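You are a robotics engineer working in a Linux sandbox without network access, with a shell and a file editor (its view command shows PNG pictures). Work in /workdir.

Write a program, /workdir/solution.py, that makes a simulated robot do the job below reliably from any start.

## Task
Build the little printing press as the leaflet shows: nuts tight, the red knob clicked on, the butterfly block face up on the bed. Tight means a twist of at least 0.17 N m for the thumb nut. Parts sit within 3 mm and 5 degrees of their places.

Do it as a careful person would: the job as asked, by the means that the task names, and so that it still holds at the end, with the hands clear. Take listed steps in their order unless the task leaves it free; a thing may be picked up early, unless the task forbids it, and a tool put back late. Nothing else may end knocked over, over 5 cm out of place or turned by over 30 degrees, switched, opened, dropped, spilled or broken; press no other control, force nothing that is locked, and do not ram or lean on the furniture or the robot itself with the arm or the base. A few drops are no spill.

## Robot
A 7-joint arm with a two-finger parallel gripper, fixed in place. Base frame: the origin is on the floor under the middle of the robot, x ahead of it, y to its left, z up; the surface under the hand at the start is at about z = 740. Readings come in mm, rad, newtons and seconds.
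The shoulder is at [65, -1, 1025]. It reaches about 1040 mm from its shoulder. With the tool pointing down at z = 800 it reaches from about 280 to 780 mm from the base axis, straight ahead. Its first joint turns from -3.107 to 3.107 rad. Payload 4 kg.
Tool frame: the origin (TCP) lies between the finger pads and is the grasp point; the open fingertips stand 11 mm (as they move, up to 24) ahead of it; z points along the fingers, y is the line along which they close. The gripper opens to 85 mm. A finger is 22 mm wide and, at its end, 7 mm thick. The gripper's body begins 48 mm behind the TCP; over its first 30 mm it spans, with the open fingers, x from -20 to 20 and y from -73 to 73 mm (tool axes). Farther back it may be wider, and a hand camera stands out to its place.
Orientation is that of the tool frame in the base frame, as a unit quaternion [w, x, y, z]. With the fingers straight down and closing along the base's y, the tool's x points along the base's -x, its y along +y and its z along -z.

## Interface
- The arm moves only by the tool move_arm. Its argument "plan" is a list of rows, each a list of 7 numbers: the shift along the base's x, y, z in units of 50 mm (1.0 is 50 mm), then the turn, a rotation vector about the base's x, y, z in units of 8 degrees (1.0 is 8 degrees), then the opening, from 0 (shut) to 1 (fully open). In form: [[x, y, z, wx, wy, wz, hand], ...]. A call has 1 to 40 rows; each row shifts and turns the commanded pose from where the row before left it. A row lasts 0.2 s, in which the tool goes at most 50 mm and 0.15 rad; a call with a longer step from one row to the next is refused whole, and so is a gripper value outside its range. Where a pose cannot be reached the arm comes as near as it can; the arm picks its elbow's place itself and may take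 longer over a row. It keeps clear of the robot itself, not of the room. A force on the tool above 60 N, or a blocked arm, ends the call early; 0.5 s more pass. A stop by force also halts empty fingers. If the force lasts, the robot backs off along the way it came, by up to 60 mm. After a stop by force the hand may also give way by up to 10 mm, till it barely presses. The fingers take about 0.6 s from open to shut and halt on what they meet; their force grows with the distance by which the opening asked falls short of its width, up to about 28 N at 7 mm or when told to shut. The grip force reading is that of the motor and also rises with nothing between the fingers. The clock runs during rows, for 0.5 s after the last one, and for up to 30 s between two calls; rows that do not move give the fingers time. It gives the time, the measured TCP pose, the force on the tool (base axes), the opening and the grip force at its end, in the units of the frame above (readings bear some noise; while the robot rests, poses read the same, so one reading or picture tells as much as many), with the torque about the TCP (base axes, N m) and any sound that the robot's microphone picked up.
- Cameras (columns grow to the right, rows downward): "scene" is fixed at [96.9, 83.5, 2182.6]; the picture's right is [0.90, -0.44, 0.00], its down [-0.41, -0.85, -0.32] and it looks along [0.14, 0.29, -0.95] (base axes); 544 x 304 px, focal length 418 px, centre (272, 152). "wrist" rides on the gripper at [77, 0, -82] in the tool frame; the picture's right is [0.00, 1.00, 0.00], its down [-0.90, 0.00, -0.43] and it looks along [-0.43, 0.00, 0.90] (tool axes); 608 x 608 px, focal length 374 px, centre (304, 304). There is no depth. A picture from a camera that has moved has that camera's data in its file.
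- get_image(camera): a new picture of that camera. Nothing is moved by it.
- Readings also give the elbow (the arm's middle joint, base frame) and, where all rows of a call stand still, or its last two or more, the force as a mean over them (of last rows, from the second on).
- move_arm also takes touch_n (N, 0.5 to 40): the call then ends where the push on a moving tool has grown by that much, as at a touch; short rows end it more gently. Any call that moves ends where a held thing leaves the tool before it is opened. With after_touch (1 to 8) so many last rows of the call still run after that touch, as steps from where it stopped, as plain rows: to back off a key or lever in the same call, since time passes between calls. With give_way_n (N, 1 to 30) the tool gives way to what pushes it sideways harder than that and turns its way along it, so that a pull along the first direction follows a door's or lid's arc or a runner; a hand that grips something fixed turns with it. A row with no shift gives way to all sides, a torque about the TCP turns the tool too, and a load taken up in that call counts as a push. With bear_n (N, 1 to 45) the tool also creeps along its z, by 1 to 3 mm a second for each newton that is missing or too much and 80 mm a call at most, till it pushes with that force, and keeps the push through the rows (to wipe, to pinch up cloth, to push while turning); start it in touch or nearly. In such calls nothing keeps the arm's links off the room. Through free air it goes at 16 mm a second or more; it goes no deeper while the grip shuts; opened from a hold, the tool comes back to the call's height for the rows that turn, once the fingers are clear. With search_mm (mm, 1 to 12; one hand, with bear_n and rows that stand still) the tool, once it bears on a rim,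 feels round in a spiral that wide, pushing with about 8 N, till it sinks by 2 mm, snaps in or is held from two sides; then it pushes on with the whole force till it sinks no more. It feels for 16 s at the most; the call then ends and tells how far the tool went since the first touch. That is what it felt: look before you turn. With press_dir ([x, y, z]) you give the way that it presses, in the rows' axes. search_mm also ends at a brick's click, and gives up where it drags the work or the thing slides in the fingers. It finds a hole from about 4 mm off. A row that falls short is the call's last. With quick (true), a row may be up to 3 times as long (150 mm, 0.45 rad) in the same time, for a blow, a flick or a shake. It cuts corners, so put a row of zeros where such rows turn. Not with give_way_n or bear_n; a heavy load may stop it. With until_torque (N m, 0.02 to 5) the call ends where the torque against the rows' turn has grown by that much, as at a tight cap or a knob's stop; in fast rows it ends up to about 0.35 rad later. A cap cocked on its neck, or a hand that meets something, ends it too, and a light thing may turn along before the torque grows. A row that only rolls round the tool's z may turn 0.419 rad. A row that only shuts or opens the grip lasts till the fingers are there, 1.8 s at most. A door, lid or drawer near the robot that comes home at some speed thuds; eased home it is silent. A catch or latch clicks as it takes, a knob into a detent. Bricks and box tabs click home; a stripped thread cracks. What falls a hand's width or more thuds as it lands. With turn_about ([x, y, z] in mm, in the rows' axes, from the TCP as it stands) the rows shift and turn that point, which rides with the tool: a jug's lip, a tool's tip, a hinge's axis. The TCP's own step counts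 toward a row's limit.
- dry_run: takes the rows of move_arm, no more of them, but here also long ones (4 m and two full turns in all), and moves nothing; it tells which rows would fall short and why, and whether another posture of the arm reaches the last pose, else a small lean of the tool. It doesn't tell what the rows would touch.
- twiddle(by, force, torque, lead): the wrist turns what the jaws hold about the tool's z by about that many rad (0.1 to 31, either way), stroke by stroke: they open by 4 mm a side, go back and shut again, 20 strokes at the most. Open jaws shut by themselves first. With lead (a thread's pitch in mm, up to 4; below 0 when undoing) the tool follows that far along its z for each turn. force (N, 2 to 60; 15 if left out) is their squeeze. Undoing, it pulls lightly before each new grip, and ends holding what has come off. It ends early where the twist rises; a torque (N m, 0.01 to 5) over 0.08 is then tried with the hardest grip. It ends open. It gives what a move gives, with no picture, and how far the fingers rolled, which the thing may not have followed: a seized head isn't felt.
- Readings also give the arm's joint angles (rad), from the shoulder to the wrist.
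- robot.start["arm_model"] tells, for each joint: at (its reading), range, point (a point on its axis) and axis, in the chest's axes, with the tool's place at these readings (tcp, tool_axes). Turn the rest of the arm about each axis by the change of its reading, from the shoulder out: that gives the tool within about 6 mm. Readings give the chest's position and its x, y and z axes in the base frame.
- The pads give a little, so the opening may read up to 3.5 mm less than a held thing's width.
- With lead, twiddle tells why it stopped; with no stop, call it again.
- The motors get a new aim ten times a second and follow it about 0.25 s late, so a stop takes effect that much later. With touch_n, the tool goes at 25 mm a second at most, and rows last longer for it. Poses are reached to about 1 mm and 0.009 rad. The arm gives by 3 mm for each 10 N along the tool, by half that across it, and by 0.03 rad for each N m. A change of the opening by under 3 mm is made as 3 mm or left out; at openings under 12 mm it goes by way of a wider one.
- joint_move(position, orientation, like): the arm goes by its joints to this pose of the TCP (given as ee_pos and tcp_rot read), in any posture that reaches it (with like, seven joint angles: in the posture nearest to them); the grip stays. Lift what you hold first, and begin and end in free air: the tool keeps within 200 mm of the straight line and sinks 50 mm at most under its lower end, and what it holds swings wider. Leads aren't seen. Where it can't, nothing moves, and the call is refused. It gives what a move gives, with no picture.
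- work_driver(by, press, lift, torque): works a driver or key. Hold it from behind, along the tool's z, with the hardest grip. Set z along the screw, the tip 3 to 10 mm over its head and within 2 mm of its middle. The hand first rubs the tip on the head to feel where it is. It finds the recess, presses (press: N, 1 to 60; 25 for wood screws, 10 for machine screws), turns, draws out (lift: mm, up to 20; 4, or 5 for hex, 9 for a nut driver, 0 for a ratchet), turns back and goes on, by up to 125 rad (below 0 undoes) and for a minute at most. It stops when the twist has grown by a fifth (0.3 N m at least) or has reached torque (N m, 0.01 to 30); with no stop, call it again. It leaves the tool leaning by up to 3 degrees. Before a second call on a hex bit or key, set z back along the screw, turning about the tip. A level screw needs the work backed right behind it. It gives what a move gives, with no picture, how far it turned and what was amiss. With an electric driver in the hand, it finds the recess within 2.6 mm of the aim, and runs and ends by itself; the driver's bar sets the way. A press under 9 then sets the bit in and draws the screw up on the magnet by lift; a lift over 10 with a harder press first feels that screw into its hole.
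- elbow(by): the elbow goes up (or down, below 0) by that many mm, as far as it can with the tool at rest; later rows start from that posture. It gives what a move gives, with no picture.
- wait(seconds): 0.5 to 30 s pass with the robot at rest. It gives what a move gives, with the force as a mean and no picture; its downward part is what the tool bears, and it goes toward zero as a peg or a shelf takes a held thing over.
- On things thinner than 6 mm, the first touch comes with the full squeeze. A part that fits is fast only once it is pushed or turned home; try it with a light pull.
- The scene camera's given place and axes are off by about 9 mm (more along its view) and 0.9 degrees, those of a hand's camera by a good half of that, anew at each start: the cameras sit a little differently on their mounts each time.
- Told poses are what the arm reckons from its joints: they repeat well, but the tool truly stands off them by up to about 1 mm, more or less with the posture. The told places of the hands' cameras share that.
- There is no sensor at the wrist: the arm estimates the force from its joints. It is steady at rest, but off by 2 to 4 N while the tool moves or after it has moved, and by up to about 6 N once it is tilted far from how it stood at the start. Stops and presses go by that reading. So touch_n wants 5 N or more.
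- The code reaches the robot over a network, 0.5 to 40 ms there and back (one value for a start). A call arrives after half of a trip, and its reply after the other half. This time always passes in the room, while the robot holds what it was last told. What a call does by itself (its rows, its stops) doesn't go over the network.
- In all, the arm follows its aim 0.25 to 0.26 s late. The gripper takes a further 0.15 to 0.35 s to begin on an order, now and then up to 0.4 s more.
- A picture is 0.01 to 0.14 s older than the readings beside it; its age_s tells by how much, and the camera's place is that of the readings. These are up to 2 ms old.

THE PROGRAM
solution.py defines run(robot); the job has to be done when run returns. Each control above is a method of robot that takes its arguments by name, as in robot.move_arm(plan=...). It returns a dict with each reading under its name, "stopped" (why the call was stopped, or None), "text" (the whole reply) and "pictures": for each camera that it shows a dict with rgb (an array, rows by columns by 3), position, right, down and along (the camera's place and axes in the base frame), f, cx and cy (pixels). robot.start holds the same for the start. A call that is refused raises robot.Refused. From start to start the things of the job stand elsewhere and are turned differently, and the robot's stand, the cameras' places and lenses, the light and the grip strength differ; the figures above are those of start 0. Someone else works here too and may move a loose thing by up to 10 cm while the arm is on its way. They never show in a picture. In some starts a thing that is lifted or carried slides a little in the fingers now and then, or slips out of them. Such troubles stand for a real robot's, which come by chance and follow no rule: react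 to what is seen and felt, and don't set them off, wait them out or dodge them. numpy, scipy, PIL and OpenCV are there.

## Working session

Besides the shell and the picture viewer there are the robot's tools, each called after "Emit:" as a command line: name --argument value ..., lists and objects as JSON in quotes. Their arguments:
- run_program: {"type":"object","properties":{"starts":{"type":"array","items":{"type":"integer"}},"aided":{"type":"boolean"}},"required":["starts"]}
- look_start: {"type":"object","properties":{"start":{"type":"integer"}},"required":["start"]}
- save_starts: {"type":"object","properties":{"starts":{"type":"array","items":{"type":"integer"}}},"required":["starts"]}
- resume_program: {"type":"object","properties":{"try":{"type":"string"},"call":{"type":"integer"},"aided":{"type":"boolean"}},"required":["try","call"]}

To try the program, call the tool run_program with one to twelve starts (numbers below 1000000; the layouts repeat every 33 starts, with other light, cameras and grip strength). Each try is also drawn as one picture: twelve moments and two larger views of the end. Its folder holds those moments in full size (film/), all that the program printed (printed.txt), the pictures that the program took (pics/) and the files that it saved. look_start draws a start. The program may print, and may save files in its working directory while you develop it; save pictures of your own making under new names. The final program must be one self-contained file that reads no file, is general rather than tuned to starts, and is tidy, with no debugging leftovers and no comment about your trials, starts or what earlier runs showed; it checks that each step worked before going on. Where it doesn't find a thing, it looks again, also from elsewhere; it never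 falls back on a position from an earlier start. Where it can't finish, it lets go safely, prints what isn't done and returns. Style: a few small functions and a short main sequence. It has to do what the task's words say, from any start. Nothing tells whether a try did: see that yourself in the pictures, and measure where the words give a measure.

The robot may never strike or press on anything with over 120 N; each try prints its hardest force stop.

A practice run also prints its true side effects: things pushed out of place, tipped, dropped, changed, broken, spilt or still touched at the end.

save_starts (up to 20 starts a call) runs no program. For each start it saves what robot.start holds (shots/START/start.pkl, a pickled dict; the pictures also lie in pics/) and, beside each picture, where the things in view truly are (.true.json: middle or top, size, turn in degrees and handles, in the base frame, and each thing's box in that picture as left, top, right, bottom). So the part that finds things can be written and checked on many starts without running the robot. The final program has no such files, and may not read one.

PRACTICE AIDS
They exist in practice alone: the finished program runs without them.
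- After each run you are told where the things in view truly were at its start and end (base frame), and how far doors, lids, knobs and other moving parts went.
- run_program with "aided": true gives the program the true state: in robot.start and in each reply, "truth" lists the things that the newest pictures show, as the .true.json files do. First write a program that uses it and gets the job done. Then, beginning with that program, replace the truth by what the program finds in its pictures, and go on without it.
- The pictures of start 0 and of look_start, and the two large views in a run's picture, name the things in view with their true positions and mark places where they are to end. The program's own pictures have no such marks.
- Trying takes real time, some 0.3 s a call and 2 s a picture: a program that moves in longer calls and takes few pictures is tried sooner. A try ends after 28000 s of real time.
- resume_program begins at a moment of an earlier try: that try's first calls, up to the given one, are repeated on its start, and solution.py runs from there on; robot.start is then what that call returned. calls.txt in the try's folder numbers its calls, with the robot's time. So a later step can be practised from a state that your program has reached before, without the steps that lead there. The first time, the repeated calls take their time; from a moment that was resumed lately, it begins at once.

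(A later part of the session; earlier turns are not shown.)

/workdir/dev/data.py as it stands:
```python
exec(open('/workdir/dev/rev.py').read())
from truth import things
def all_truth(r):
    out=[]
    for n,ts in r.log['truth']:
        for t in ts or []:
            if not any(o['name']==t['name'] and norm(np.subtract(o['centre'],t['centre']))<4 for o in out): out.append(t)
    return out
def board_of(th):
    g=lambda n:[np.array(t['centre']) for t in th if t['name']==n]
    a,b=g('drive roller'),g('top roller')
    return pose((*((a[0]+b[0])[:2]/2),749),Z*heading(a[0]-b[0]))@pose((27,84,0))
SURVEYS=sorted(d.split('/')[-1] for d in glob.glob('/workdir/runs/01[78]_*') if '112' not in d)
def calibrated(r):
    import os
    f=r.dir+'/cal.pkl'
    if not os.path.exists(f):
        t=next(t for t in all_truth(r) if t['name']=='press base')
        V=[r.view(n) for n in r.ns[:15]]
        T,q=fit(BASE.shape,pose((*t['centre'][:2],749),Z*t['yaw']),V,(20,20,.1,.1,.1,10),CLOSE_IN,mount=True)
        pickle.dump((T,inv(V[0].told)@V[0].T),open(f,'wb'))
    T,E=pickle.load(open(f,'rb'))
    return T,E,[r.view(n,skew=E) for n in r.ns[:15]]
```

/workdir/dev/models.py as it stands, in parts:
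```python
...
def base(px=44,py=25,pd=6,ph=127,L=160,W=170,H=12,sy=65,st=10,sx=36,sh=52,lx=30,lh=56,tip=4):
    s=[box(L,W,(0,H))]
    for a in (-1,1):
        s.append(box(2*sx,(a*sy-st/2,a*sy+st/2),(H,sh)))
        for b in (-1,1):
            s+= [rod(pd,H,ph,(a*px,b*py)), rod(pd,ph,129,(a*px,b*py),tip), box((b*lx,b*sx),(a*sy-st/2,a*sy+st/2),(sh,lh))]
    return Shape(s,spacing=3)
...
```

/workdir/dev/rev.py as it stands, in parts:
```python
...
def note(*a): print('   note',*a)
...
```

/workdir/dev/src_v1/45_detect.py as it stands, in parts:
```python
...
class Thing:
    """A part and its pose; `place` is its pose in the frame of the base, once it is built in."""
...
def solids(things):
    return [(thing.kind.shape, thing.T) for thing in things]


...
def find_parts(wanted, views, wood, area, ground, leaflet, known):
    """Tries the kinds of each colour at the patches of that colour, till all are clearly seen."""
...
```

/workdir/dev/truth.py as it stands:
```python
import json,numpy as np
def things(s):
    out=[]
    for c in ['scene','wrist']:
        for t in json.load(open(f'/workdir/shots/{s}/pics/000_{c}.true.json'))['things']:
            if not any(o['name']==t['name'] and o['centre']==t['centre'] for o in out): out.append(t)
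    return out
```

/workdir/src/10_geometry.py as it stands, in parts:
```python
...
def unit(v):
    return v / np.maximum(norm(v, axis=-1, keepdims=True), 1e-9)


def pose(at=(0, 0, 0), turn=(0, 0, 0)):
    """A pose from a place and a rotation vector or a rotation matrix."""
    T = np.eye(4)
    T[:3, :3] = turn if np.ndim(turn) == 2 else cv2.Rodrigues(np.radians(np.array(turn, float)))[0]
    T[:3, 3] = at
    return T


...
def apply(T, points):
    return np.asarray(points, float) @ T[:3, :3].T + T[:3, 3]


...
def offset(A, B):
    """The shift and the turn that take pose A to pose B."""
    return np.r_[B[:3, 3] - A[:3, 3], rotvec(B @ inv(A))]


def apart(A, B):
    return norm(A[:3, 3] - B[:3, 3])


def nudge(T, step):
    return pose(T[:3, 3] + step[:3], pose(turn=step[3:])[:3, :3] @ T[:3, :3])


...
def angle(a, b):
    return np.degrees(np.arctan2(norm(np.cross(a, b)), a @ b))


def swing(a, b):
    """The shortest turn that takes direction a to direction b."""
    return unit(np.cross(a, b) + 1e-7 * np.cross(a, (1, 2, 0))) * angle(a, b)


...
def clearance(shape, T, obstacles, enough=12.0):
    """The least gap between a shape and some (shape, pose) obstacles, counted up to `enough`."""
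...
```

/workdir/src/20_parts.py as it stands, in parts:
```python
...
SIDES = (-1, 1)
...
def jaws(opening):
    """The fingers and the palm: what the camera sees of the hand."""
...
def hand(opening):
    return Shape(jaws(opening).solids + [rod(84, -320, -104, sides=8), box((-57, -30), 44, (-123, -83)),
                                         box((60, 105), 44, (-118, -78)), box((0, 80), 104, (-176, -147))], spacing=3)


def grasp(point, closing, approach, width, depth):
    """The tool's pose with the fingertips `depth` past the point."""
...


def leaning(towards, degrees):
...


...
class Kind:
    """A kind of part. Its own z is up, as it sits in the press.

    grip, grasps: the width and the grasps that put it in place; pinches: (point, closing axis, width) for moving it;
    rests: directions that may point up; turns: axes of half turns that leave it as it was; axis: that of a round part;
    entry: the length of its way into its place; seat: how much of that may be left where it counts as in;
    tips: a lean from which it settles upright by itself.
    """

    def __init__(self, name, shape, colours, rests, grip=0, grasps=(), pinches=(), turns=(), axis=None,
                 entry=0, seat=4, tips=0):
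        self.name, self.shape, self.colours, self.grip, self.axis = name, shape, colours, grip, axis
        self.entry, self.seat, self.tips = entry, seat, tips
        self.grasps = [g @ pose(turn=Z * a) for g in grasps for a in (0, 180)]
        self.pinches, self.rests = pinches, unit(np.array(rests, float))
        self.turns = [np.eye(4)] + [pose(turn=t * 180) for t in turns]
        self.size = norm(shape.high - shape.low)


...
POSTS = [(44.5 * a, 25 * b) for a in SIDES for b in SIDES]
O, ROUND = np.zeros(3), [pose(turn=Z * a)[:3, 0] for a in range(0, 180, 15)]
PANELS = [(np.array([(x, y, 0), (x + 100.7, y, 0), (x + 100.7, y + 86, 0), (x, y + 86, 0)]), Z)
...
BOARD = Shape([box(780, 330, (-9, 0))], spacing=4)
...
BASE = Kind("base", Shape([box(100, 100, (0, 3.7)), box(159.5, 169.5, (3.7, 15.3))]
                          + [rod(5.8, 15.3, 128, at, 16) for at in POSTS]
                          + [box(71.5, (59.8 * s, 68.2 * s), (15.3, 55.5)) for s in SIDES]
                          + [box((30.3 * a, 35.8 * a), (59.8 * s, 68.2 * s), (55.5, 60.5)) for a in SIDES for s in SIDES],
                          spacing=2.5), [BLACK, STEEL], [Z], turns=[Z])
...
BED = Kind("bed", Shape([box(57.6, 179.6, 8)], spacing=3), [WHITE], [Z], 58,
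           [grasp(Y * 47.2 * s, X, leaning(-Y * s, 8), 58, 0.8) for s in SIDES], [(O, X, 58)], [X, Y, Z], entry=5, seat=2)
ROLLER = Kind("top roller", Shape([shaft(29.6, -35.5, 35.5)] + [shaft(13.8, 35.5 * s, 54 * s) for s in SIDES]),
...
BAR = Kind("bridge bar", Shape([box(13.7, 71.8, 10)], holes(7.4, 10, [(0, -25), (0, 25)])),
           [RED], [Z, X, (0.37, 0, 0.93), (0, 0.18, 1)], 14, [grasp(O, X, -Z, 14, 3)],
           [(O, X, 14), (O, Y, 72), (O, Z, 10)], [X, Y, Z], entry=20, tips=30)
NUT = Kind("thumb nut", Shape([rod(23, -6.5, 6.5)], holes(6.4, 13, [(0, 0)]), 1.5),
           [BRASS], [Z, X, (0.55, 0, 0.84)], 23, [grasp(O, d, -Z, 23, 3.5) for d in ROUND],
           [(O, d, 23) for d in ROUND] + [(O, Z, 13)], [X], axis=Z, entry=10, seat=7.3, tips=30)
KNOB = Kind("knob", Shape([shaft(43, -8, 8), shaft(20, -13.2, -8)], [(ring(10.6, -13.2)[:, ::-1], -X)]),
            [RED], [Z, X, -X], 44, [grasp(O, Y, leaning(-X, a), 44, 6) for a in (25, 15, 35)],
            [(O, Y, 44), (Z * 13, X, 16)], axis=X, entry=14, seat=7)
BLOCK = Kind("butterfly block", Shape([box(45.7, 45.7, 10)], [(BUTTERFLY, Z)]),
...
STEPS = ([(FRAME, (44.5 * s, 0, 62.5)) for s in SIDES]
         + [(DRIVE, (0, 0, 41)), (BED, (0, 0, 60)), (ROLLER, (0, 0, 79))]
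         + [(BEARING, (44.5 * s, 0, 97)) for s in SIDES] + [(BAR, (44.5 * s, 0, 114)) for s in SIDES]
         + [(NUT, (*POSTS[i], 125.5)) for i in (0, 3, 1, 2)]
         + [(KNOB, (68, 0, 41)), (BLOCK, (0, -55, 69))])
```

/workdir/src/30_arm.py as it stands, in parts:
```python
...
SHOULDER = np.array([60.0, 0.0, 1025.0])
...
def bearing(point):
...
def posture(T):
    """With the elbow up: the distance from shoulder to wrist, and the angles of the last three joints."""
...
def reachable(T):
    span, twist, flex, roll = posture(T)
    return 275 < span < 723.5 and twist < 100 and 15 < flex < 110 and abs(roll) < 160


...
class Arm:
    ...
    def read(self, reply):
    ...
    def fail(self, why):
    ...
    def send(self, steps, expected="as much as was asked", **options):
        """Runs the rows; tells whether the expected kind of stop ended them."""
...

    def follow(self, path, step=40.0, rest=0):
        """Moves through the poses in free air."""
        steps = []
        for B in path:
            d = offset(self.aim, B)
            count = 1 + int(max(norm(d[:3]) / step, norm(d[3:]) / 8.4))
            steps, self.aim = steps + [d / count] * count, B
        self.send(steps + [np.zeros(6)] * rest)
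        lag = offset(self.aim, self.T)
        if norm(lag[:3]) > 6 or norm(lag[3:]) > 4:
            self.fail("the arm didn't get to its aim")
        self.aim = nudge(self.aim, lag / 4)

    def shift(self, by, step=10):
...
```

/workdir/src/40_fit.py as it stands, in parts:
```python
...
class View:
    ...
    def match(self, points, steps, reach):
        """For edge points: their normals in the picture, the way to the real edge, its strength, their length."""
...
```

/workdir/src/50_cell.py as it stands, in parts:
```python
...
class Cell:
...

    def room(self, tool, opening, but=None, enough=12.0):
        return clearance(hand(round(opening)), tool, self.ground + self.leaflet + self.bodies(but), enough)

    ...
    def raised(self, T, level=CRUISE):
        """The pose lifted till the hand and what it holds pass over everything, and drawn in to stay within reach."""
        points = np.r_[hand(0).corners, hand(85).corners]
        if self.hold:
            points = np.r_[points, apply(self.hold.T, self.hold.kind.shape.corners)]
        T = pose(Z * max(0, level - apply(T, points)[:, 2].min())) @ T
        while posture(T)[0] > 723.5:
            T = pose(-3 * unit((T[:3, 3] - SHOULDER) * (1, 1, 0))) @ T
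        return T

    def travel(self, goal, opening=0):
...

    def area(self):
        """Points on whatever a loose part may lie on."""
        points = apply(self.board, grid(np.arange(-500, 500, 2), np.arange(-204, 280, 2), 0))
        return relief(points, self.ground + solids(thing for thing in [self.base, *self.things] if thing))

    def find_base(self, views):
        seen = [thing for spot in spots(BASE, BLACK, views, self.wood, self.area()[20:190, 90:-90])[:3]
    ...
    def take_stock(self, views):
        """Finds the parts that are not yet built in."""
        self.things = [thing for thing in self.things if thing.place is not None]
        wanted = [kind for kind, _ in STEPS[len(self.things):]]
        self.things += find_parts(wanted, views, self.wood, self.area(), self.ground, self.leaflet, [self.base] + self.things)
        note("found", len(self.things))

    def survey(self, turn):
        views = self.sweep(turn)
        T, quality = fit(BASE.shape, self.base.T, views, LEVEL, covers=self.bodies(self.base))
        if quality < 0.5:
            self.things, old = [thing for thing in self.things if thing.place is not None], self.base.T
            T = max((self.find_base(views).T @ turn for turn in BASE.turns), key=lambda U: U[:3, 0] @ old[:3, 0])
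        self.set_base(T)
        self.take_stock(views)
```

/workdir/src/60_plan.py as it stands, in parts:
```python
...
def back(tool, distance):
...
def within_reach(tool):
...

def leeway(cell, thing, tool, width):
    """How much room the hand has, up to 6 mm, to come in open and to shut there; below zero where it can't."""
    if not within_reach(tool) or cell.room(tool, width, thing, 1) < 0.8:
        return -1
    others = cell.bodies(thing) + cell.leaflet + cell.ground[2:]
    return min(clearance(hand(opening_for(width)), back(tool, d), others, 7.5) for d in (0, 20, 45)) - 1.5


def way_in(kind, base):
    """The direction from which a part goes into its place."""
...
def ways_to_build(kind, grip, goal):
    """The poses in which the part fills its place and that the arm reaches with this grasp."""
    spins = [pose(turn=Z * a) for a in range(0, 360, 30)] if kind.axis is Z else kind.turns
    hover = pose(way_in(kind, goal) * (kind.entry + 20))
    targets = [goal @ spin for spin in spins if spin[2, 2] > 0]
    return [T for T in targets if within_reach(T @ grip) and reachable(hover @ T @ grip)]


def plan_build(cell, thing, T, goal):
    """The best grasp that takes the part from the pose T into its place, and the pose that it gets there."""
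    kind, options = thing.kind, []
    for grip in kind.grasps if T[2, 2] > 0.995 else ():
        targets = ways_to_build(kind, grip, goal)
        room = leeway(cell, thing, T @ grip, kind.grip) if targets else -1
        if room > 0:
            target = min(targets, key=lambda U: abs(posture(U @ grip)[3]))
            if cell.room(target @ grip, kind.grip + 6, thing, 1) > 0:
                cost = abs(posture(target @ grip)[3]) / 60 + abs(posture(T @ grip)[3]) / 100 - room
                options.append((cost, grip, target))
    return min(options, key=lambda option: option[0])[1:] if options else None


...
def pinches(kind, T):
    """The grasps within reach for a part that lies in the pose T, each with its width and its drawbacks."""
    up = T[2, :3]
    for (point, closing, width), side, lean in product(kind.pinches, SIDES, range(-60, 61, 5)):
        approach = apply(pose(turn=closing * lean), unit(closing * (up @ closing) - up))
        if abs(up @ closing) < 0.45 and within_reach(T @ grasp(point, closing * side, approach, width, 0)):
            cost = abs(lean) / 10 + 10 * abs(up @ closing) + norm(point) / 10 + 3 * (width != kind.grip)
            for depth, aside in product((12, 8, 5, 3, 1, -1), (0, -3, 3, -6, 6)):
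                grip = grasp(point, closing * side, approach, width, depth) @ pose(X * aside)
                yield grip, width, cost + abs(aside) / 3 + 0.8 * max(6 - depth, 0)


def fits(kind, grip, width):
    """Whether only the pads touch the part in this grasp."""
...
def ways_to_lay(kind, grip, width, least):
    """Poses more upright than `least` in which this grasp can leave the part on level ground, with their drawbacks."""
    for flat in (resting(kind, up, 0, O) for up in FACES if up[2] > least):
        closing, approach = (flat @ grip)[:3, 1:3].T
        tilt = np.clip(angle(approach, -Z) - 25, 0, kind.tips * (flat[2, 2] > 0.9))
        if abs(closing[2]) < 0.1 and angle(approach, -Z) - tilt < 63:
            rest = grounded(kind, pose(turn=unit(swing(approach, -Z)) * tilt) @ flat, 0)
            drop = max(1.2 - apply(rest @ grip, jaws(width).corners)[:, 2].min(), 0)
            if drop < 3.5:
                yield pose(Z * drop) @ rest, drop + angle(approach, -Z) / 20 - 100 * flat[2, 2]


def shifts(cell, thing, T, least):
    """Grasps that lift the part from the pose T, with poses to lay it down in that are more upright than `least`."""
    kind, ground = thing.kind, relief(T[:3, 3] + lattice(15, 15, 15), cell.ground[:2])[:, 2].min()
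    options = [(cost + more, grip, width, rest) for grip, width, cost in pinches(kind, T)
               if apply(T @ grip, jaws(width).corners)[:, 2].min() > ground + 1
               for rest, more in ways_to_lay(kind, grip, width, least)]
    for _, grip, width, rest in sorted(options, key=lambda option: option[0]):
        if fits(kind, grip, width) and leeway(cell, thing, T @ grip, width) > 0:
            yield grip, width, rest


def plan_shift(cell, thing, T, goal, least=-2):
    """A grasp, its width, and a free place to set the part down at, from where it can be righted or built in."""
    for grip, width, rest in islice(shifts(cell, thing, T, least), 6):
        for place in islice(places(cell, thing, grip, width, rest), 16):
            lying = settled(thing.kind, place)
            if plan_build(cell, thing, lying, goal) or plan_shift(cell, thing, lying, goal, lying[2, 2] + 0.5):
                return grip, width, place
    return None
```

```bash
cd /workdir && export OMP_NUM_THREADS=1
python dev/end.py 023_start170 023_start171 023_start172 023_start178 $(ls runs | grep 024) | grep "bed y"; grep -h -E "insert bed|SEATED bed|END bed" runs/02[34]*/notes.txt | cut -c1-120
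```

```text
023_start170 bed y [(131, 1.4), (132, 2.2), (445, 1.6)]
023_start171 bed y [(219, -1.4), (220, -2.2), (221, -1.4), (292, -2.2)]
023_start172 bed y [(140, 0.8)]
023_start178 bed y [(132, -1.4)]
024_start198 bed y [(116, 0.9), (139, 0.0), (163, 0.4), (164, 1.3), (375, 0.9)]
024_start206 bed y [(120, 1.0), (122, -3.0)]
024_start210 bed y [(115, -0.7), (349, -1.4)]
024_start213 bed y [(138, 0.0), (139, 0.7), (513, 1.4)]
024_start216 bed y [(186, 0.0), (187, 0.7), (327, 0.0), (377, -0.7)]
024_start219 bed y [(114, 0.0), (115, 0.8)]
024_start221 bed y [(116, 1.4), (118, -3.5), (120, -2.8), (278, -3.5)]
024_start223 bed y [(148, -1.0), (150, 3.0), (152, 2.0)]
024_start225 bed y [(168, 0.0)]
024_start227 bed y [(178, -0.6), (330, 0.0), (402, -0.6), (430, -1.1), (456, -0.6), (514, -1.1), (549, -0.6), (553, -1.1)]
132 t263 insert bed 0 [ 0.6 -0.6  0.9 -0.2  0.1 -0.2] [1.1, 0.7, 3.1] 
135 t267 SEATED bed [ 0.2 -0.1  1.  -0.2  0.1 -0.1] 0.88 1.4
578 t1742 END bed [ 0.4  1.7  0.9 -0.1  0.5 -0.2] 0.81
220 t478 insert bed 0 [-0.1 -0.4 -0.  -0.  -0.   0.2] [2.2, -1.1, 0.2] 
223 t481 SEATED bed [-0.2 -0.7 -0.1  0.  -0.3  0. ] 0.92 0.7
571 t1748 END bed [-0.3 -1.8 -0.3  0.1 -0.2 -0.2] 0.83
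141 t304 insert bed 0 [-0.3  0.1 -0.1 -0.1  0.   0.1] [1.1, -2.5, 0.4] 
144 t307 SEATED bed [-0.3 -0.9  0.9 -0.1  0.1  0.1] 0.92 1.4
490 t1619 END bed [-0.3  0.6  0.7  0.2 -0.1  0. ] 0.68
133 t269 insert bed 0 [ 0.1  0.1  0.6 -0.   0.1 -0. ] [2.0, -1.1, 1.8] 
136 t272 SEATED bed [ 0.1 -0.3  0.4  0.1 -0.3  0.1] 0.91 0.7
628 t1817 END bed [ 0.3 -1.4  0.  -0.1 -0.5  0.2] 0.83
117 t250 insert bed 0 [-0.1 -0.   0.1  0.1 -0.1 -0.1] [0.1, 0.1, 0.6] 
120 t253 SEATED bed [-0.1  0.9  0.5  0.1  0.2  0.1] 0.81 1.2
121 t270 insert bed 0 [0.  0.2 2.5 0.2 0.1 0.1] [-1.1, 0.7, 0.2] 
123 t282 insert bed 1 [-0.7 -4.8  0.4  0.3 -0.8  0.7] [-0.5, 2.9, 2.0] 
126 t285 SEATED bed [-0.  -0.7  0.7 -0.5  0.2  0.5] 0.81 1.9
533 t1626 END bed [-0.3 -3.3 -0.6  0.2  0.5  0.6] 0.88
116 t251 insert bed 0 [-0.2 -0.1 -0.   0.  -0.   0.2] [-0.3, 0.0, 0.5] 
119 t254 SEATED bed [-0.2 -0.2  0.2 -0.1  0.2  0.1] 0.93 0.5
478 t1662 END bed [-0.2 -0.5  0.2 -0.2 -0.   0.1] 0.81
139 t314 insert bed 0 [-0.   0.  -0.2  0.2  0.1  0.2] [0.5, 0.4, -1.4] 
142 t317 SEATED bed [-0.4  0.7  0.7  0.6 -0.1 -0.3] 0.86 1.7
577 t1663 END bed [-0.8  0.7  0.7  0.4 -0.2  0.1] 0.79
187 t374 insert bed 0 [-0.5  0.6 -0.1  0.  -0.1  0.1] [-1.8, -0.9, 0.8] 
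190 t377 SEATED bed [-0.3  0.4  0.5  0.3  0.2  0.2] 0.85 1.3
115 t246 insert bed 0 [-0.9 -0.1  0.6 -0.3  0.1 -0.1] [-2.9, -3.0, 3.2] 
118 t250 SEATED bed [-0.8  0.3  0.5  0.1 -0.1 -0. ] 0.82 1.1
117 t253 insert bed 0 [ 0.1  0.4  2.9  0.3 -0.  -0.1] [-0.4, -1.6, 5.3] 
119 t261 insert bed 1 [ 0.7 -4.7  0.   0.1  0.4 -0.6] [1.1, -0.9, -0.5] 
122 t264 SEATED bed [-0.1  0.2  1.1 -0.4 -0.2 -0.6] 0.79 2.1
679 t1813 END bed [ 0.  -3.4  0.1  0.3 -0.9 -0.6] 0.78
149 t303 insert bed 0 [ 0.1  0.4  3.7  0.  -0.1 -0. ] [-0.1, 0.8, -2.3] 
151 t321 insert bed 1 [-0.6 -2.4 -0.8 -1.  -0.2  1.3] [-3.9, 0.3, 10.8] 
154 t324 SEATED bed [-0.   0.7  0.6 -0.5  0.1  0.6] 0.77 1.9
632 t2084 END bed [-0.1 -2.1 -0.2  0.2  0.9  0.5] 0.86
169 t353 insert bed 0 [-0.2  0.   0.7 -0.1  0.1 -0.1] [-1.1, -1.4, 0.2] 
172 t356 SEATED bed [-0.   0.3  1.1  0.3  0.3 -0.2] 0.76 1.7
591 t1919 END bed [ 0.2 -0.2  1.1  0.1  0.4 -0.1] 0.72
179 t358 insert bed 0 [ 0.5  0.4 -0.   0.  -0.   0. ] [-0.1, 1.2, 1.7] 
182 t361 SEATED bed [ 0.7  1.   0.5  0.2 -0.1  0.1] 0.91 1.4
618 t1880 END bed [ 0.5  0.8 -0.1  0.3  1.  -0. ] 0.86
```

```bash
cd /workdir && export OMP_NUM_THREADS=1 && cat dev/t_slide.py; python - <<'E'
import glob,re,collections
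seq=collections.defaultdict(list)
for f in sorted(glob.glob('/workdir/runs/02[34]*/notes.txt')):
    cur=None
    for l in open(f):
        m=re.match(r'\d+ t\d+ insert (\D+) (\d) \[(.*?)\]',l)
        if m:
            v=[float(x) for x in m.group(3).split()]
            if m.group(2)=='0': cur=[]; seq[m.group(1)].append(cur)
            cur.append(v[0] if m.group(1)=='knob' else v[2])
for k,v in seq.items(): print(k,len(v),[c for c in v if len(c)>1], 'first',min(c[0] for c in v if len(c)==1),max(c[0] for c in v if len(c)==1))
E
```

```text
exec(open('/workdir/dev/rev.py').read())
NAME={k.name:n for n,k in KINDS_BY_NAME.items()}
def tool_of(r,n):
    c=[c[3] for c in r.log['calls'] if c[0]<=n and 'ee_pos' in c[3]][-1]
    return pose(c['ee_pos'],Rotation.from_quat(np.roll(c['tcp_rot'],-1)).as_matrix())
def true_near(r,n,name,p):
    ts=[t for m,tt in r.log['truth'] if m==n for t in tt if t['name']==NAME[name]]
    return min(ts,key=lambda t:norm(t['centre']-p),default=None)
def centre(kind,T): return apply(T,(kind.shape.low+kind.shape.high)/2)
np.set_printoptions(precision=1)
if __name__=='__main__':
  for name in sys.argv[1:]:
    r=Run(name); print(name)
    for i,f in enumerate(r.fits):
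        if f[0]=='see_held':
            n=f[5][0][0]; k=_ALL[f[1]]; tool=tool_of(r,n); g=r.fits[i+1]; t=true_near(r,n,f[1],f[2][:3,3])
            if t is None: continue
            d=lambda T:(tool[:3,:3].T@(t['centre']-centre(k,T)))[[0,2]]
            print(' ',n,f"{f[1][:10]:10s} true-prior",d(f[2]),'tilt',t['tilt'],f' err kept {-d(f[3])} q{f[4]:.2f} | slid {-d(g[3])} q{g[4]:.2f}','SLID'*(g[4]>f[4]+.1))
side frame 28 [[112.9, 100.7, 0.1], [100.8, -0.1], [100.8, 0.6], [100.7, 0.3], [100.7, 0.4], [113.3, 0.4], [100.7, 7.8, -2.0], [101.1, -0.0], [101.0, 0.3], [98.8, 7.6, 0.1], [100.4, -0.1], [99.7, 0.1], [100.5, -0.3], [112.8, 0.5], [112.2, -0.4], [100.8, 0.2], [101.0, 0.4], [100.6, 0.2], [100.6, 0.2]] first -0.3 0.3
drive roller 14 [] first -0.3 1.1
bed 14 [[2.5, 0.4], [2.9, 0.0], [3.7, -0.8]] first -0.2 0.9
top roller 14 [] first -0.3 1.6
bearing block 28 [[12.9, -0.9], [10.2, -2.6], [20.1, 10.2, -1.8], [11.8, -0.8], [12.2, -0.6], [12.3, -0.4], [12.0, -0.5], [11.6, -0.3], [12.1, -0.8], [11.9, -0.6]] first -0.9 1.7
bridge bar 31 [[6.8, -0.6], [7.7, -0.9], [7.1, -1.1], [7.2, -1.0], [9.9, 9.6, 9.1, 8.9, 8.8], [9.3, 9.2, 9.1, 8.8, 8.7], [9.6, 9.2, 9.0, 8.8, 8.4], [9.5, 9.2, 9.1, 8.9, 8.9], [7.7, -0.3], [7.4, -0.9], [7.1, -0.5], [7.7, -0.5], [7.5, -0.6], [7.7, -0.3], [7.5, -0.6], [18.9, -0.3]] first -0.5 1.1
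thumb nut 51 [[9.6, 4.6], [9.1, 4.9], [9.7, 5.4]] first -0.1 5.9
knob 13 [[10.8, -0.4], [8.3, 7.7, 7.1, 6.3], [11.4, 11.4, 1.1], [11.4, 10.6, 10.0, 9.6, 9.0]] first -0.8 2.0
butterfly block 11 [] first -0.7 0.2
```

```bash
cd /workdir && export OMP_NUM_THREADS=1 && grep -E "bridge bar" runs/024_start198/notes.txt | head -8 | cut -c1-150; python - <<'E'
import pickle,glob,numpy as np,collections,re
np.set_printoptions(suppress=True,precision=1,linewidth=200)
rows=[]
for d in sorted(glob.glob('/workdir/runs/02[34]*/log.pkl')):
    L=pickle.load(open(d,'rb')); C=[c for c in L['calls'] if 'ee_pos' in c[3]]
    for a,b,c in zip(C,C[1:],C[2:]):
        if 'search_mm' in b[2]:
            kind=next((re.sub(r'.*insert (\D+) \d.*',r'\1',x) for x in L['notes'] if 'insert' in x and int(x.split()[0])>=b[0]),'')
            t=[l for l in b[3]['text'].split('\n') if not l.startswith(('time_s','ee_pos','tcp_rot','contact_force','moment','opening','grasp_force','joint angles','elbow','chest'))]
            if not(d.endswith('198/log.pkl') and b[0]>300): rows.append((kind[:6],d[-11:-8],b[0],round(b[3]['time_s']-a[3]['time_s']),np.subtract(b[3]['ee_pos'],a[3]['ee_pos']),np.array(b[3]['contact_force']),re.sub(r'[-\d.]+','#',' '.join(t))))
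texts=sorted({r[-1] for r in rows})
for r in sorted(rows,key=lambda r:r[:3]):
    if r[0] in('bridge','side f') and (r[3]>9 or r[0]=='bridge'): print(*r[:-1],texts.index(r[-1]))
for i,t in enumerate(texts): print(i,sum(r[-1]==t for r in rows),t[:330])
E
```

```text
203 t380 examine bridge bar bridge bar 0.85 280 [ 0.3  0.  -0.3] 1
203 t380 shift bridge bar 72 0 0 0
207 t388 TROUBLE bridge bar the bridge bar is no longer where it was
235 t434 examine bridge bar bridge bar 0.83 263 [ 0.2 -0.2  0.1] 0
248 t452 insert bridge bar 0 [ 0.5  0.4  7.2 -0.1 -0.  -0. ] [0.5, -0.9, 1.4] 
250 t471 insert bridge bar 1 [ 0.5  0.1 -1.   0.6 -0.2 -0.3] [-1.6, -0.7, 1.7] 
252 t474 TROUBLE bridge bar the arm didn't get to its aim
279 t520 examine bridge bar bridge bar 0.85 292 [-0.2 -0.  -0.5] 10
bridge 170 360 7 [-0.5 -1.3 -7.4] [-0.3  1.2  1.2] 3
bridge 171 364 18 [-0.6  0.7 -8.6] [ 1.2 -3.9 11.8] 1
bridge 172 284 18 [ 0.7 -0.3 -8.2] [-10.8   1.3   9.5] 1
bridge 198 249 18 [-0.2 -0.4 -8.4] [-6.   1.1  9.1] 1
bridge 210 268 3 [ 0.4  0.3 -7.9] [-0.4  0.2  0.7] 3
bridge 213 261 4 [ 0.4 -1.5 -8.3] [-0.6  0.8  1.9] 3
bridge 216 327 13 [ 0.3 -0.5 -7.6] [-1.6  2.4 -0.3] 3
bridge 216 376 4 [-0.6 -1.6 -8.2] [-0.9  1.2  1. ] 3
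bridge 219 295 4 [-0.6  1.4 -8.1] [-1.4 -0.4  1.4] 3
bridge 221 398 5 [-0.8 -1.2 -8. ] [ 1.  -0.1  0.9] 3
bridge 223 286 4 [-0.5 -1.6 -8.1] [0.  2.3 3.3] 3
bridge 227 403 6 [  0.1  -1.6 -19.2] [0.5 1.1 1.6] 3
side f 171 74 11 [  0.6  -2.5 -80.6] [ 0.7 -0.9 -0.2] 1
side f 171 96 12 [ -0.6   0.6 -80.2] [ 1.3 -0.5 -0.3] 1
side f 172 55 12 [ -1.5   0.8 -79.9] [ 2.4 -1.3 -0.9] 1
side f 172 78 11 [ -2.   -0.2 -79.6] [-0.6 -2.  -1.1] 1
side f 198 52 14 [  0.2   0.3 -80.3] [ 0.2 -0.9 -1.6] 1
side f 198 74 10 [  1.2  -1.6 -80.8] [ 1.2 -1.  -0.3] 1
side f 206 54 11 [ -1.2  -1.  -80.1] [ 0.5  1.1 -1.7] 1
side f 206 56 18 [ 0.5 -0.7 -9.8] [-0.6  1.4  2.4] 1
side f 206 78 12 [  0.3  -0.2 -80.2] [ 1.2  3.  -0.8] 0
side f 210 52 11 [  0.5   1.4 -80.1] [-1.2  0.9 -1. ] 1
side f 213 52 11 [ -0.1   0.5 -77.8] [-0.5 -0.4 -1.1] 1
side f 213 54 18 [ 0.7 -0.4 -7.5] [-6.1 -4.2  4.2] 1
side f 213 76 12 [ -0.1  -0.4 -80.2] [-0.4 -0.2  0.1] 0
side f 216 52 13 [ -0.1   0.2 -79.2] [-2.4  1.3 -1.1] 0
side f 219 52 12 [ -1.3   0.4 -80.5] [-1.8 -0.4 -0.3] 1
side f 221 52 10 [ -1.8  -1.5 -80. ] [ 0.4 -1.5 -1.3] 1
side f 221 74 10 [ -0.7  -1.  -80. ] [ 0.8 -0.3 -1.2] 1
side f 223 52 11 [ -0.4   0.3 -79.8] [ 0.6  1.6 -0.5] 1
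side f 225 126 12 [ -0.4  -0.2 -79.5] [-0.5 -0.7 -1.4] 0
side f 227 84 10 [  0.3  -1.7 -80.3] [-0.5  0.9 -1. ] 1
0 4 mean force: [#, #, #] joints allow a turn about the tool's z of: [#, #]
1 30 mean force: [#, #, #] joints allow a turn about the tool's z of: [#, #] the tool went since the first touch: [#, #, #]
2 1 mean force: [#, #, #] joints allow a turn about the tool's z of: [#, #] the tool went since the first touch: [#, #, #] heard: snap stopped in row #: it sank and bears again, or is held from two sides; the commanded pose is now the measured one
3 26 mean force: [#, #, #] joints allow a turn about the tool's z of: [#, #] the tool went since the first touch: [#, #, #] stopped in row #: it sank and bears again, or is held from two sides; the commanded pose is now the measured one
```

```bash
cd /workdir && export OMP_NUM_THREADS=1
cat > dev/t11.py <<'E'
exec(open('/workdir/dev/data.py').read())
press=[(BASE.shape,np.eye(4))]+[(k.shape,pose(at)) for k,at in STEPS[:13]]
K=pose((68,0,41))
for lean in (0,4,6,8,10,12,15,25):
    print(lean,[round(clearance(hand(50),K@pose(turn=X*s)@grasp(O,Y,leaning(-X,lean),44,6)@pose(turn=Z*a),press,9),1) for a in (0,180) for s in (0,15,30)])
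for s in range(33):
    b=next(t for t in things(s) if t['name']=='press base'); B=pose((*b['centre'][:2],749),Z*b['yaw'])
    out=[]
    for lean in (8,10,15,25):
        g=grasp(O,Y,leaning(-X,lean),44,6); T=B@K@g; H=pose(B[:3,0]*34)@T
        out.append((round(posture(T)[0]),round(max(posture(H)[0],posture(back(T,45))[0])),round(min(posture(H)[2],posture(T)[2]))))
    print(s,'r',round(norm((B[:3,3]-SHOULDER)[:2])),'rel',round((b['yaw']-bearing(B[:3,3])+180)%360-180),out)
E
python dev/t11.py
```

```text
0 [np.float64(-6.1), np.float64(-6.2), np.float64(-6.3), np.float64(-6.1), np.float64(-6.2), np.float64(-6.3)]
4 [np.float64(-2.1), np.float64(-2.6), np.float64(-2.1), np.float64(-2.1), np.float64(-2.6), np.float64(-2.1)]
6 [np.float64(0.6), np.float64(-1.0), np.float64(-1.2), np.float64(0.6), np.float64(-1.0), np.float64(-1.2)]
8 [np.float64(3.2), np.float64(0.7), np.float64(0.3), np.float64(3.2), np.float64(0.7), np.float64(0.3)]
10 [np.float64(4.5), np.float64(2.4), np.float64(0.9), np.float64(4.5), np.float64(2.2), np.float64(0.9)]
12 [np.float64(4.2), np.float64(3.6), np.float64(1.3), np.float64(4.2), np.float64(3.6), np.float64(1.3)]
15 [np.float64(4.2), np.float64(3.9), np.float64(1.8), np.float64(4.2), np.float64(3.9), np.float64(1.8)]
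25 [np.float64(3.7), np.float64(4.3), np.float64(1.5), np.float64(3.7), np.float64(4.3), np.float64(1.5)]
0 r 510 rel -85 [(539, 550, 51), (542, 554, 52), (551, 564, 56), (570, 585, 63)]
1 r 591 rel 101 [(587, 596, 55), (587, 596, 56), (588, 596, 57), (592, 601, 61)]
2 r 606 rel 92 [(619, 628, 61), (621, 630, 62), (625, 635, 64), (637, 648, 70)]
3 r 325 rel -103 [(331, 346, 26), (332, 348, 27), (336, 352, 30), (348, 365, 38)]
4 r 500 rel -94 [(513, 523, 47), (514, 525, 47), (519, 530, 50), (531, 544, 56)]
5 r 447 rel 67 [(510, 530, 49), (516, 537, 51), (532, 553, 57), (564, 587, 68)]
6 r 487 rel -100 [(489, 500, 43), (490, 500, 44), (492, 503, 46), (500, 511, 51)]
7 r 409 rel 89 [(435, 448, 38), (438, 451, 40), (446, 460, 43), (464, 481, 51)]
8 r 413 rel -10 [(532, 565, 55), (543, 576, 58), (569, 602, 66), (619, 653, 82)]
9 r 500 rel -94 [(513, 523, 47), (514, 525, 47), (519, 530, 50), (531, 544, 56)]
10 r 516 rel -105 [(507, 516, 44), (506, 515, 45), (505, 515, 46), (508, 517, 50)]
11 r 605 rel -93 [(615, 624, 60), (616, 625, 61), (620, 630, 63), (630, 641, 69)]
12 r 445 rel 92 [(464, 476, 41), (466, 478, 42), (472, 485, 45), (488, 502, 53)]
13 r 493 rel -95 [(505, 515, 46), (506, 517, 46), (511, 522, 49), (523, 535, 55)]
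14 r 613 rel -96 [(618, 626, 60), (618, 627, 61), (621, 630, 63), (629, 638, 67)]
15 r 578 rel -108 [(560, 568, 50), (558, 566, 50), (555, 563, 50), (553, 560, 53)]
16 r 471 rel -79 [(511, 526, 48), (516, 530, 50), (527, 543, 54), (550, 569, 63)]
17 r 561 rel -104 [(552, 561, 50), (552, 560, 50), (551, 560, 51), (553, 562, 55)]
18 r 555 rel -99 [(557, 566, 51), (557, 566, 52), (559, 568, 53), (566, 576, 58)]
19 r 599 rel -88 [(619, 629, 62), (622, 631, 63), (628, 638, 65), (642, 655, 72)]
20 r 526 rel -105 [(516, 525, 45), (515, 525, 46), (515, 523, 47), (516, 525, 51)]
21 r 557 rel -172 [(454, 459, 26), (443, 446, 23), (415, 415, 14), (360, 351, 6)]
22 r 599 rel -88 [(619, 629, 62), (622, 631, 63), (628, 638, 65), (642, 655, 72)]
23 r 533 rel -109 [(515, 523, 45), (513, 522, 45), (510, 518, 45), (508, 516, 48)]
24 r 622 rel -89 [(641, 650, 65), (643, 653, 66), (649, 659, 69), (663, 675, 76)]
25 r 362 rel 174 [(264, 277, 5), (253, 265, 2), (225, 234, 6), (170, 173, 32)]
26 r 496 rel -100 [(497, 508, 44), (498, 508, 45), (500, 510, 46), (507, 519, 52)]
27 r 538 rel -72 [(589, 606, 59), (594, 611, 61), (607, 626, 66), (634, 655, 76)]
28 r 532 rel -110 [(512, 520, 44), (510, 518, 44), (506, 515, 44), (503, 511, 47)]
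29 r 494 rel 178 [(391, 397, 19), (379, 384, 15), (351, 352, 6), (295, 288, 11)]
30 r 370 rel -105 [(369, 383, 30), (370, 383, 30), (372, 385, 33), (380, 395, 40)]
31 r 599 rel -88 [(619, 629, 62), (622, 631, 63), (628, 638, 65), (642, 655, 72)]
32 r 599 rel -93 [(610, 619, 60), (611, 620, 60), (615, 625, 62), (626, 636, 68)]
```

```bash
cd /workdir && cp -r src src_024 && python - <<'E'
def sub(f,*pairs):
    s=open(f).read()
    for a,b in pairs:
        assert s.count(a)==1,(f,a,s.count(a))
        s=s.replace(a,b)
    open(f,'w').write(s)

sub('src/20_parts.py',
('''    rests: directions that may point up; turns: axes of half turns that leave it as it was; axis: that of a round part;
    entry: the length of its way into its place; seat: how much of that may be left where it counts as in;
    tips: a lean from which it settles upright by itself.
''','''    rests: directions that may point up; turns: axes of half turns that leave it as it was; axis: that of a round part;
    spins: the turns about that axis with which it may go in; entry: the length of its way into its place;
    seat: how much of that may be left where it counts as in; tips: a lean from which it settles upright by itself.
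'''),
('''axis=None,
                 entry=0''','''axis=None,
                 spins=(), entry=0'''),
('''        self.size = norm(shape.high - shape.low)
''','''        self.spins = [pose(turn=axis * a) for a in spins] or [T for T in self.turns if T[2, 2] > 0]
        extent = shape.high - shape.low
        self.size = norm(extent)
        self.likenesses = [pose(turn=R) for R in Rotation.create_group("O").as_matrix()
                           if np.allclose(abs(R) @ extent, extent, atol=3)]
'''),
('''[grasp(Y * 47.2 * s, X, leaning(-Y * s, 8), 58, 0.8) for s in SIDES], [(O, X, 58)], [X, Y, Z], entry=5, seat=2)''',
 '''[grasp(Y * 46.8 * s, X, leaning(-Y * s, 8), 58, 0.8) for s in SIDES], [(O, X, 58)], [X, Y, Z], entry=5)'''),
('''[(O, X, 14), (O, Y, 72), (O, Z, 10)], [X, Y, Z], entry=20''','''[(O, X, 14), (O, Y, 72), (O, Z, 10)], [Z], entry=20'''),
('''[(O, Z, 13)], [X], axis=Z, entry=10, seat=7.3, tips=30)''','''[(O, Z, 13)], axis=Z, spins=range(0, 360, 30), entry=10, seat=7.5, tips=30)'''),
('''for a in (25, 15, 35)],
            [(O, Y, 44), (Z * 13, X, 16)], axis=X, entry=14''','''for a in (25, 15, 10, 35)],
            [(O, Y, 44), (Z * 13, X, 16)], axis=X, spins=(0, -20, 20), entry=14'''),
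('''O, ROUND = np.zeros(3), [''','''O, OVER, ROUND = np.zeros(3), pose(turn=X * 180), ['''),
)

sub('src/30_arm.py',
('''return 275 < span''','''return 250 < span'''),
('''    def follow(self, path, step=40.0, rest=0):
        """Moves through the poses in free air."""
        steps = []
        for B in path:
            d = offset(self.aim, B)
            count = 1 + int(max(norm(d[:3]) / step, norm(d[3:]) / 8.4))
            steps, self.aim = steps + [d / count] * count, B
        self.send(steps + [np.zeros(6)] * rest)
        lag = offset(self.aim, self.T)
        if norm(lag[:3]) > 6 or norm(lag[3:]) > 4:
            self.fail("the arm didn't get to its aim")
        self.aim = nudge(self.aim, lag / 4)
''','''    def rows(self, path, step):
        for B in path:
            d, self.aim = offset(self.aim, B), B
            count = 1 + int(max(norm(d[:3]) / step, norm(d[3:]) / 8.4))
            yield from [d / count] * count

    def follow(self, path, step=40.0, rest=0):
        """Moves through the poses in free air; where it ends off the last one, goes there from where it stands."""
        for _ in range(3):
            self.send([*self.rows(path, step)] + [np.zeros(6)] * rest)
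            lag = offset(self.aim, self.T)
            if norm(lag[:3]) < (2.5 if rest else 6) and norm(lag[3:]) < 4:
                self.aim = nudge(self.aim, lag / 4)
                return
            note("LAG", np.round(lag, 1), rest)
            self.aim, path, step, rest = self.T if rest else self.aim, path[-1:], 10, 2
        self.fail("the arm didn't get to its aim")
'''),
)

sub('src/50_cell.py',
('''        T = pose(Z * max(0, level - apply(T, points)[:, 2].min())) @ T
        while posture(T)[0] > 723.5:
            T = pose(-3 * unit((T[:3, 3] - SHOULDER) * (1, 1, 0))) @ T
        return T
''','''        for _ in range(100):
            T = pose(Z * max(0, level - apply(T, points)[:, 2].min())) @ T
            span, _, flex, _ = posture(T)
            if span < 723.5 and flex < 112:
                break
            T = nudge(T, np.r_[-3 * unit((T[:3, 3] - SHOULDER) * (1, 1, 0)), swing(T[:3, 2], -Z) / 20 * (flex >= 112)])
        return T
'''),
('''    def room(self''','''    def built(self, at):
        return next((t for t in self.things if t.place is not None and np.allclose(t.place[:3, 3], at)), None)

    def topside(self, kind, T):
        """A nut or a bar looks the same either way up, so its top is taken to be where it was.

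        One that is first seen on its side has tipped off the board, and its top faces away from there.
        """
        at = apply(inv(self.board), T[:3, 3])
        tops = [t.T[:3, 2] for t in self.things if t.kind is kind and apart(t.T, T) < 20 and abs(t.T[:3, 2] @ T[:3, 2]) > 0.7]
        top = tops[0] if tops else Z + self.board[:3, :3] @ unit((at - at.clip(BOARD.low, BOARD.high)) * (1, 1, 0)) / 2
        return T @ OVER if kind in (NUT, BAR) and top @ T[:3, 2] < 0 else T

    def room(self'''),
('''        self.things = [thing for thing in self.things if thing.place is not None]
        wanted = [kind for kind, _ in STEPS[len(self.things):]]
        self.things += find_parts(wanted, views, self.wood, self.area(), self.ground, self.leaflet, [self.base] + self.things)
        note("found", len(self.things))
''','''        press = [self.base] + [thing for thing in self.things if thing.place is not None]
        wanted = [kind for kind, at in STEPS if not self.built(at)]
        found = find_parts(wanted, views, self.wood, self.area(press), self.ground, self.leaflet, press)
        self.things = press[1:] + [Thing(thing.kind, self.topside(thing.kind, thing.T)) for thing in found]
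        note("found", len(self.things))
'''),
('''    def area(self):''','''    def area(self, things=()):'''),
('''self.ground + solids(thing for thing in [self.base, *self.things] if thing))

    def find_base''','''self.ground + solids(things))

    def find_base'''),
('''            self.things, old = [thing for thing in self.things if thing.place is not None], self.base.T
            T = max((self.find_base(views).T @ turn for turn in BASE.turns), key=lambda U: U[:3, 0] @ old[:3, 0])
''','''            T = self.find_base(views).T
            T = max((T @ turn for turn in BASE.turns), key=lambda U: U[:3, 0] @ self.base.T[:3, 0])
'''),
)

sub('src/60_plan.py',
('''    spins = [pose(turn=Z * a) for a in range(0, 360, 30)] if kind.axis is Z else kind.turns
    hover = pose(way_in(kind, goal) * (kind.entry + 20))
    targets = [goal @ spin for spin in spins if spin[2, 2] > 0]
    return [T for T in targets if within_reach(T @ grip) and reachable(hover @ T @ grip)]
''','''    hover = pose(way_in(kind, goal) * (kind.entry + 20))
    targets = [goal @ spin for spin in kind.spins]
    return [T for T in targets if within_reach(T @ grip) and reachable(hover @ T @ grip)]
'''),
('''        if room > 0:
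            target = min(targets, key=lambda U: abs(posture(U @ grip)[3]))
            if cell.room(target @ grip, kind.grip + 6, thing, 1) > 0:
                cost = abs(posture(target @ grip)[3]) / 60 + abs(posture(T @ grip)[3]) / 100 - room
                options.append((cost, grip, target))
    return min(options, key=lambda option: option[0])[1:] if options else None
''','''        options += [(strain(U @ grip) + strain(T @ grip) / 2 - 30 * U[2, 2] - room, grip, U) for U in targets if room > 0]
    for _, grip, target in sorted(options, key=lambda option: option[0]):
        if cell.room(target @ grip, kind.grip + 6, thing, 1) > 0:
            return grip, target
    return None
'''),
('''def leeway(cell''','''def strain(tool):
    """Grows as the wrist comes near the end of its roll, or near lying straight."""
    _, _, flex, roll = posture(tool)
    return abs(roll) / 60 + max(30 - flex, 0) / 5


def leeway(cell'''),
('''cost = abs(lean) / 10 +''','''cost = (lean / 20) ** 2 +'''),
('''apply(rest @ grip, jaws(width).corners)''','''apply(rest @ grip, hand(width).corners)'''),
('''drop + angle(approach, -Z) / 20 - 100''','''drop + (angle(rest[:3, :3] @ grip[:3, 2], -Z) / 25) ** 2 - 100'''),
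('''    for _, grip, width, rest in sorted(options, key=lambda option: option[0]):
        if fits(kind, grip, width) and leeway(cell, thing, T @ grip, width) > 0:
            yield grip, width, rest
''','''    tried = []
    for _, grip, width, rest in sorted(options, key=lambda option: option[0]):
        turns = np.r_[grip[:3, 1:3], rest[:3, 1:3]]
        if not any(np.allclose(turns, old) for old in tried):
            if fits(kind, grip, width) and leeway(cell, thing, T @ grip, width) > 0:
                tried.append(turns)
                yield grip, width, rest
'''),
('''T, least), 6)''','''T, least), 12)'''),
)
E
```

```text
(no output)
```

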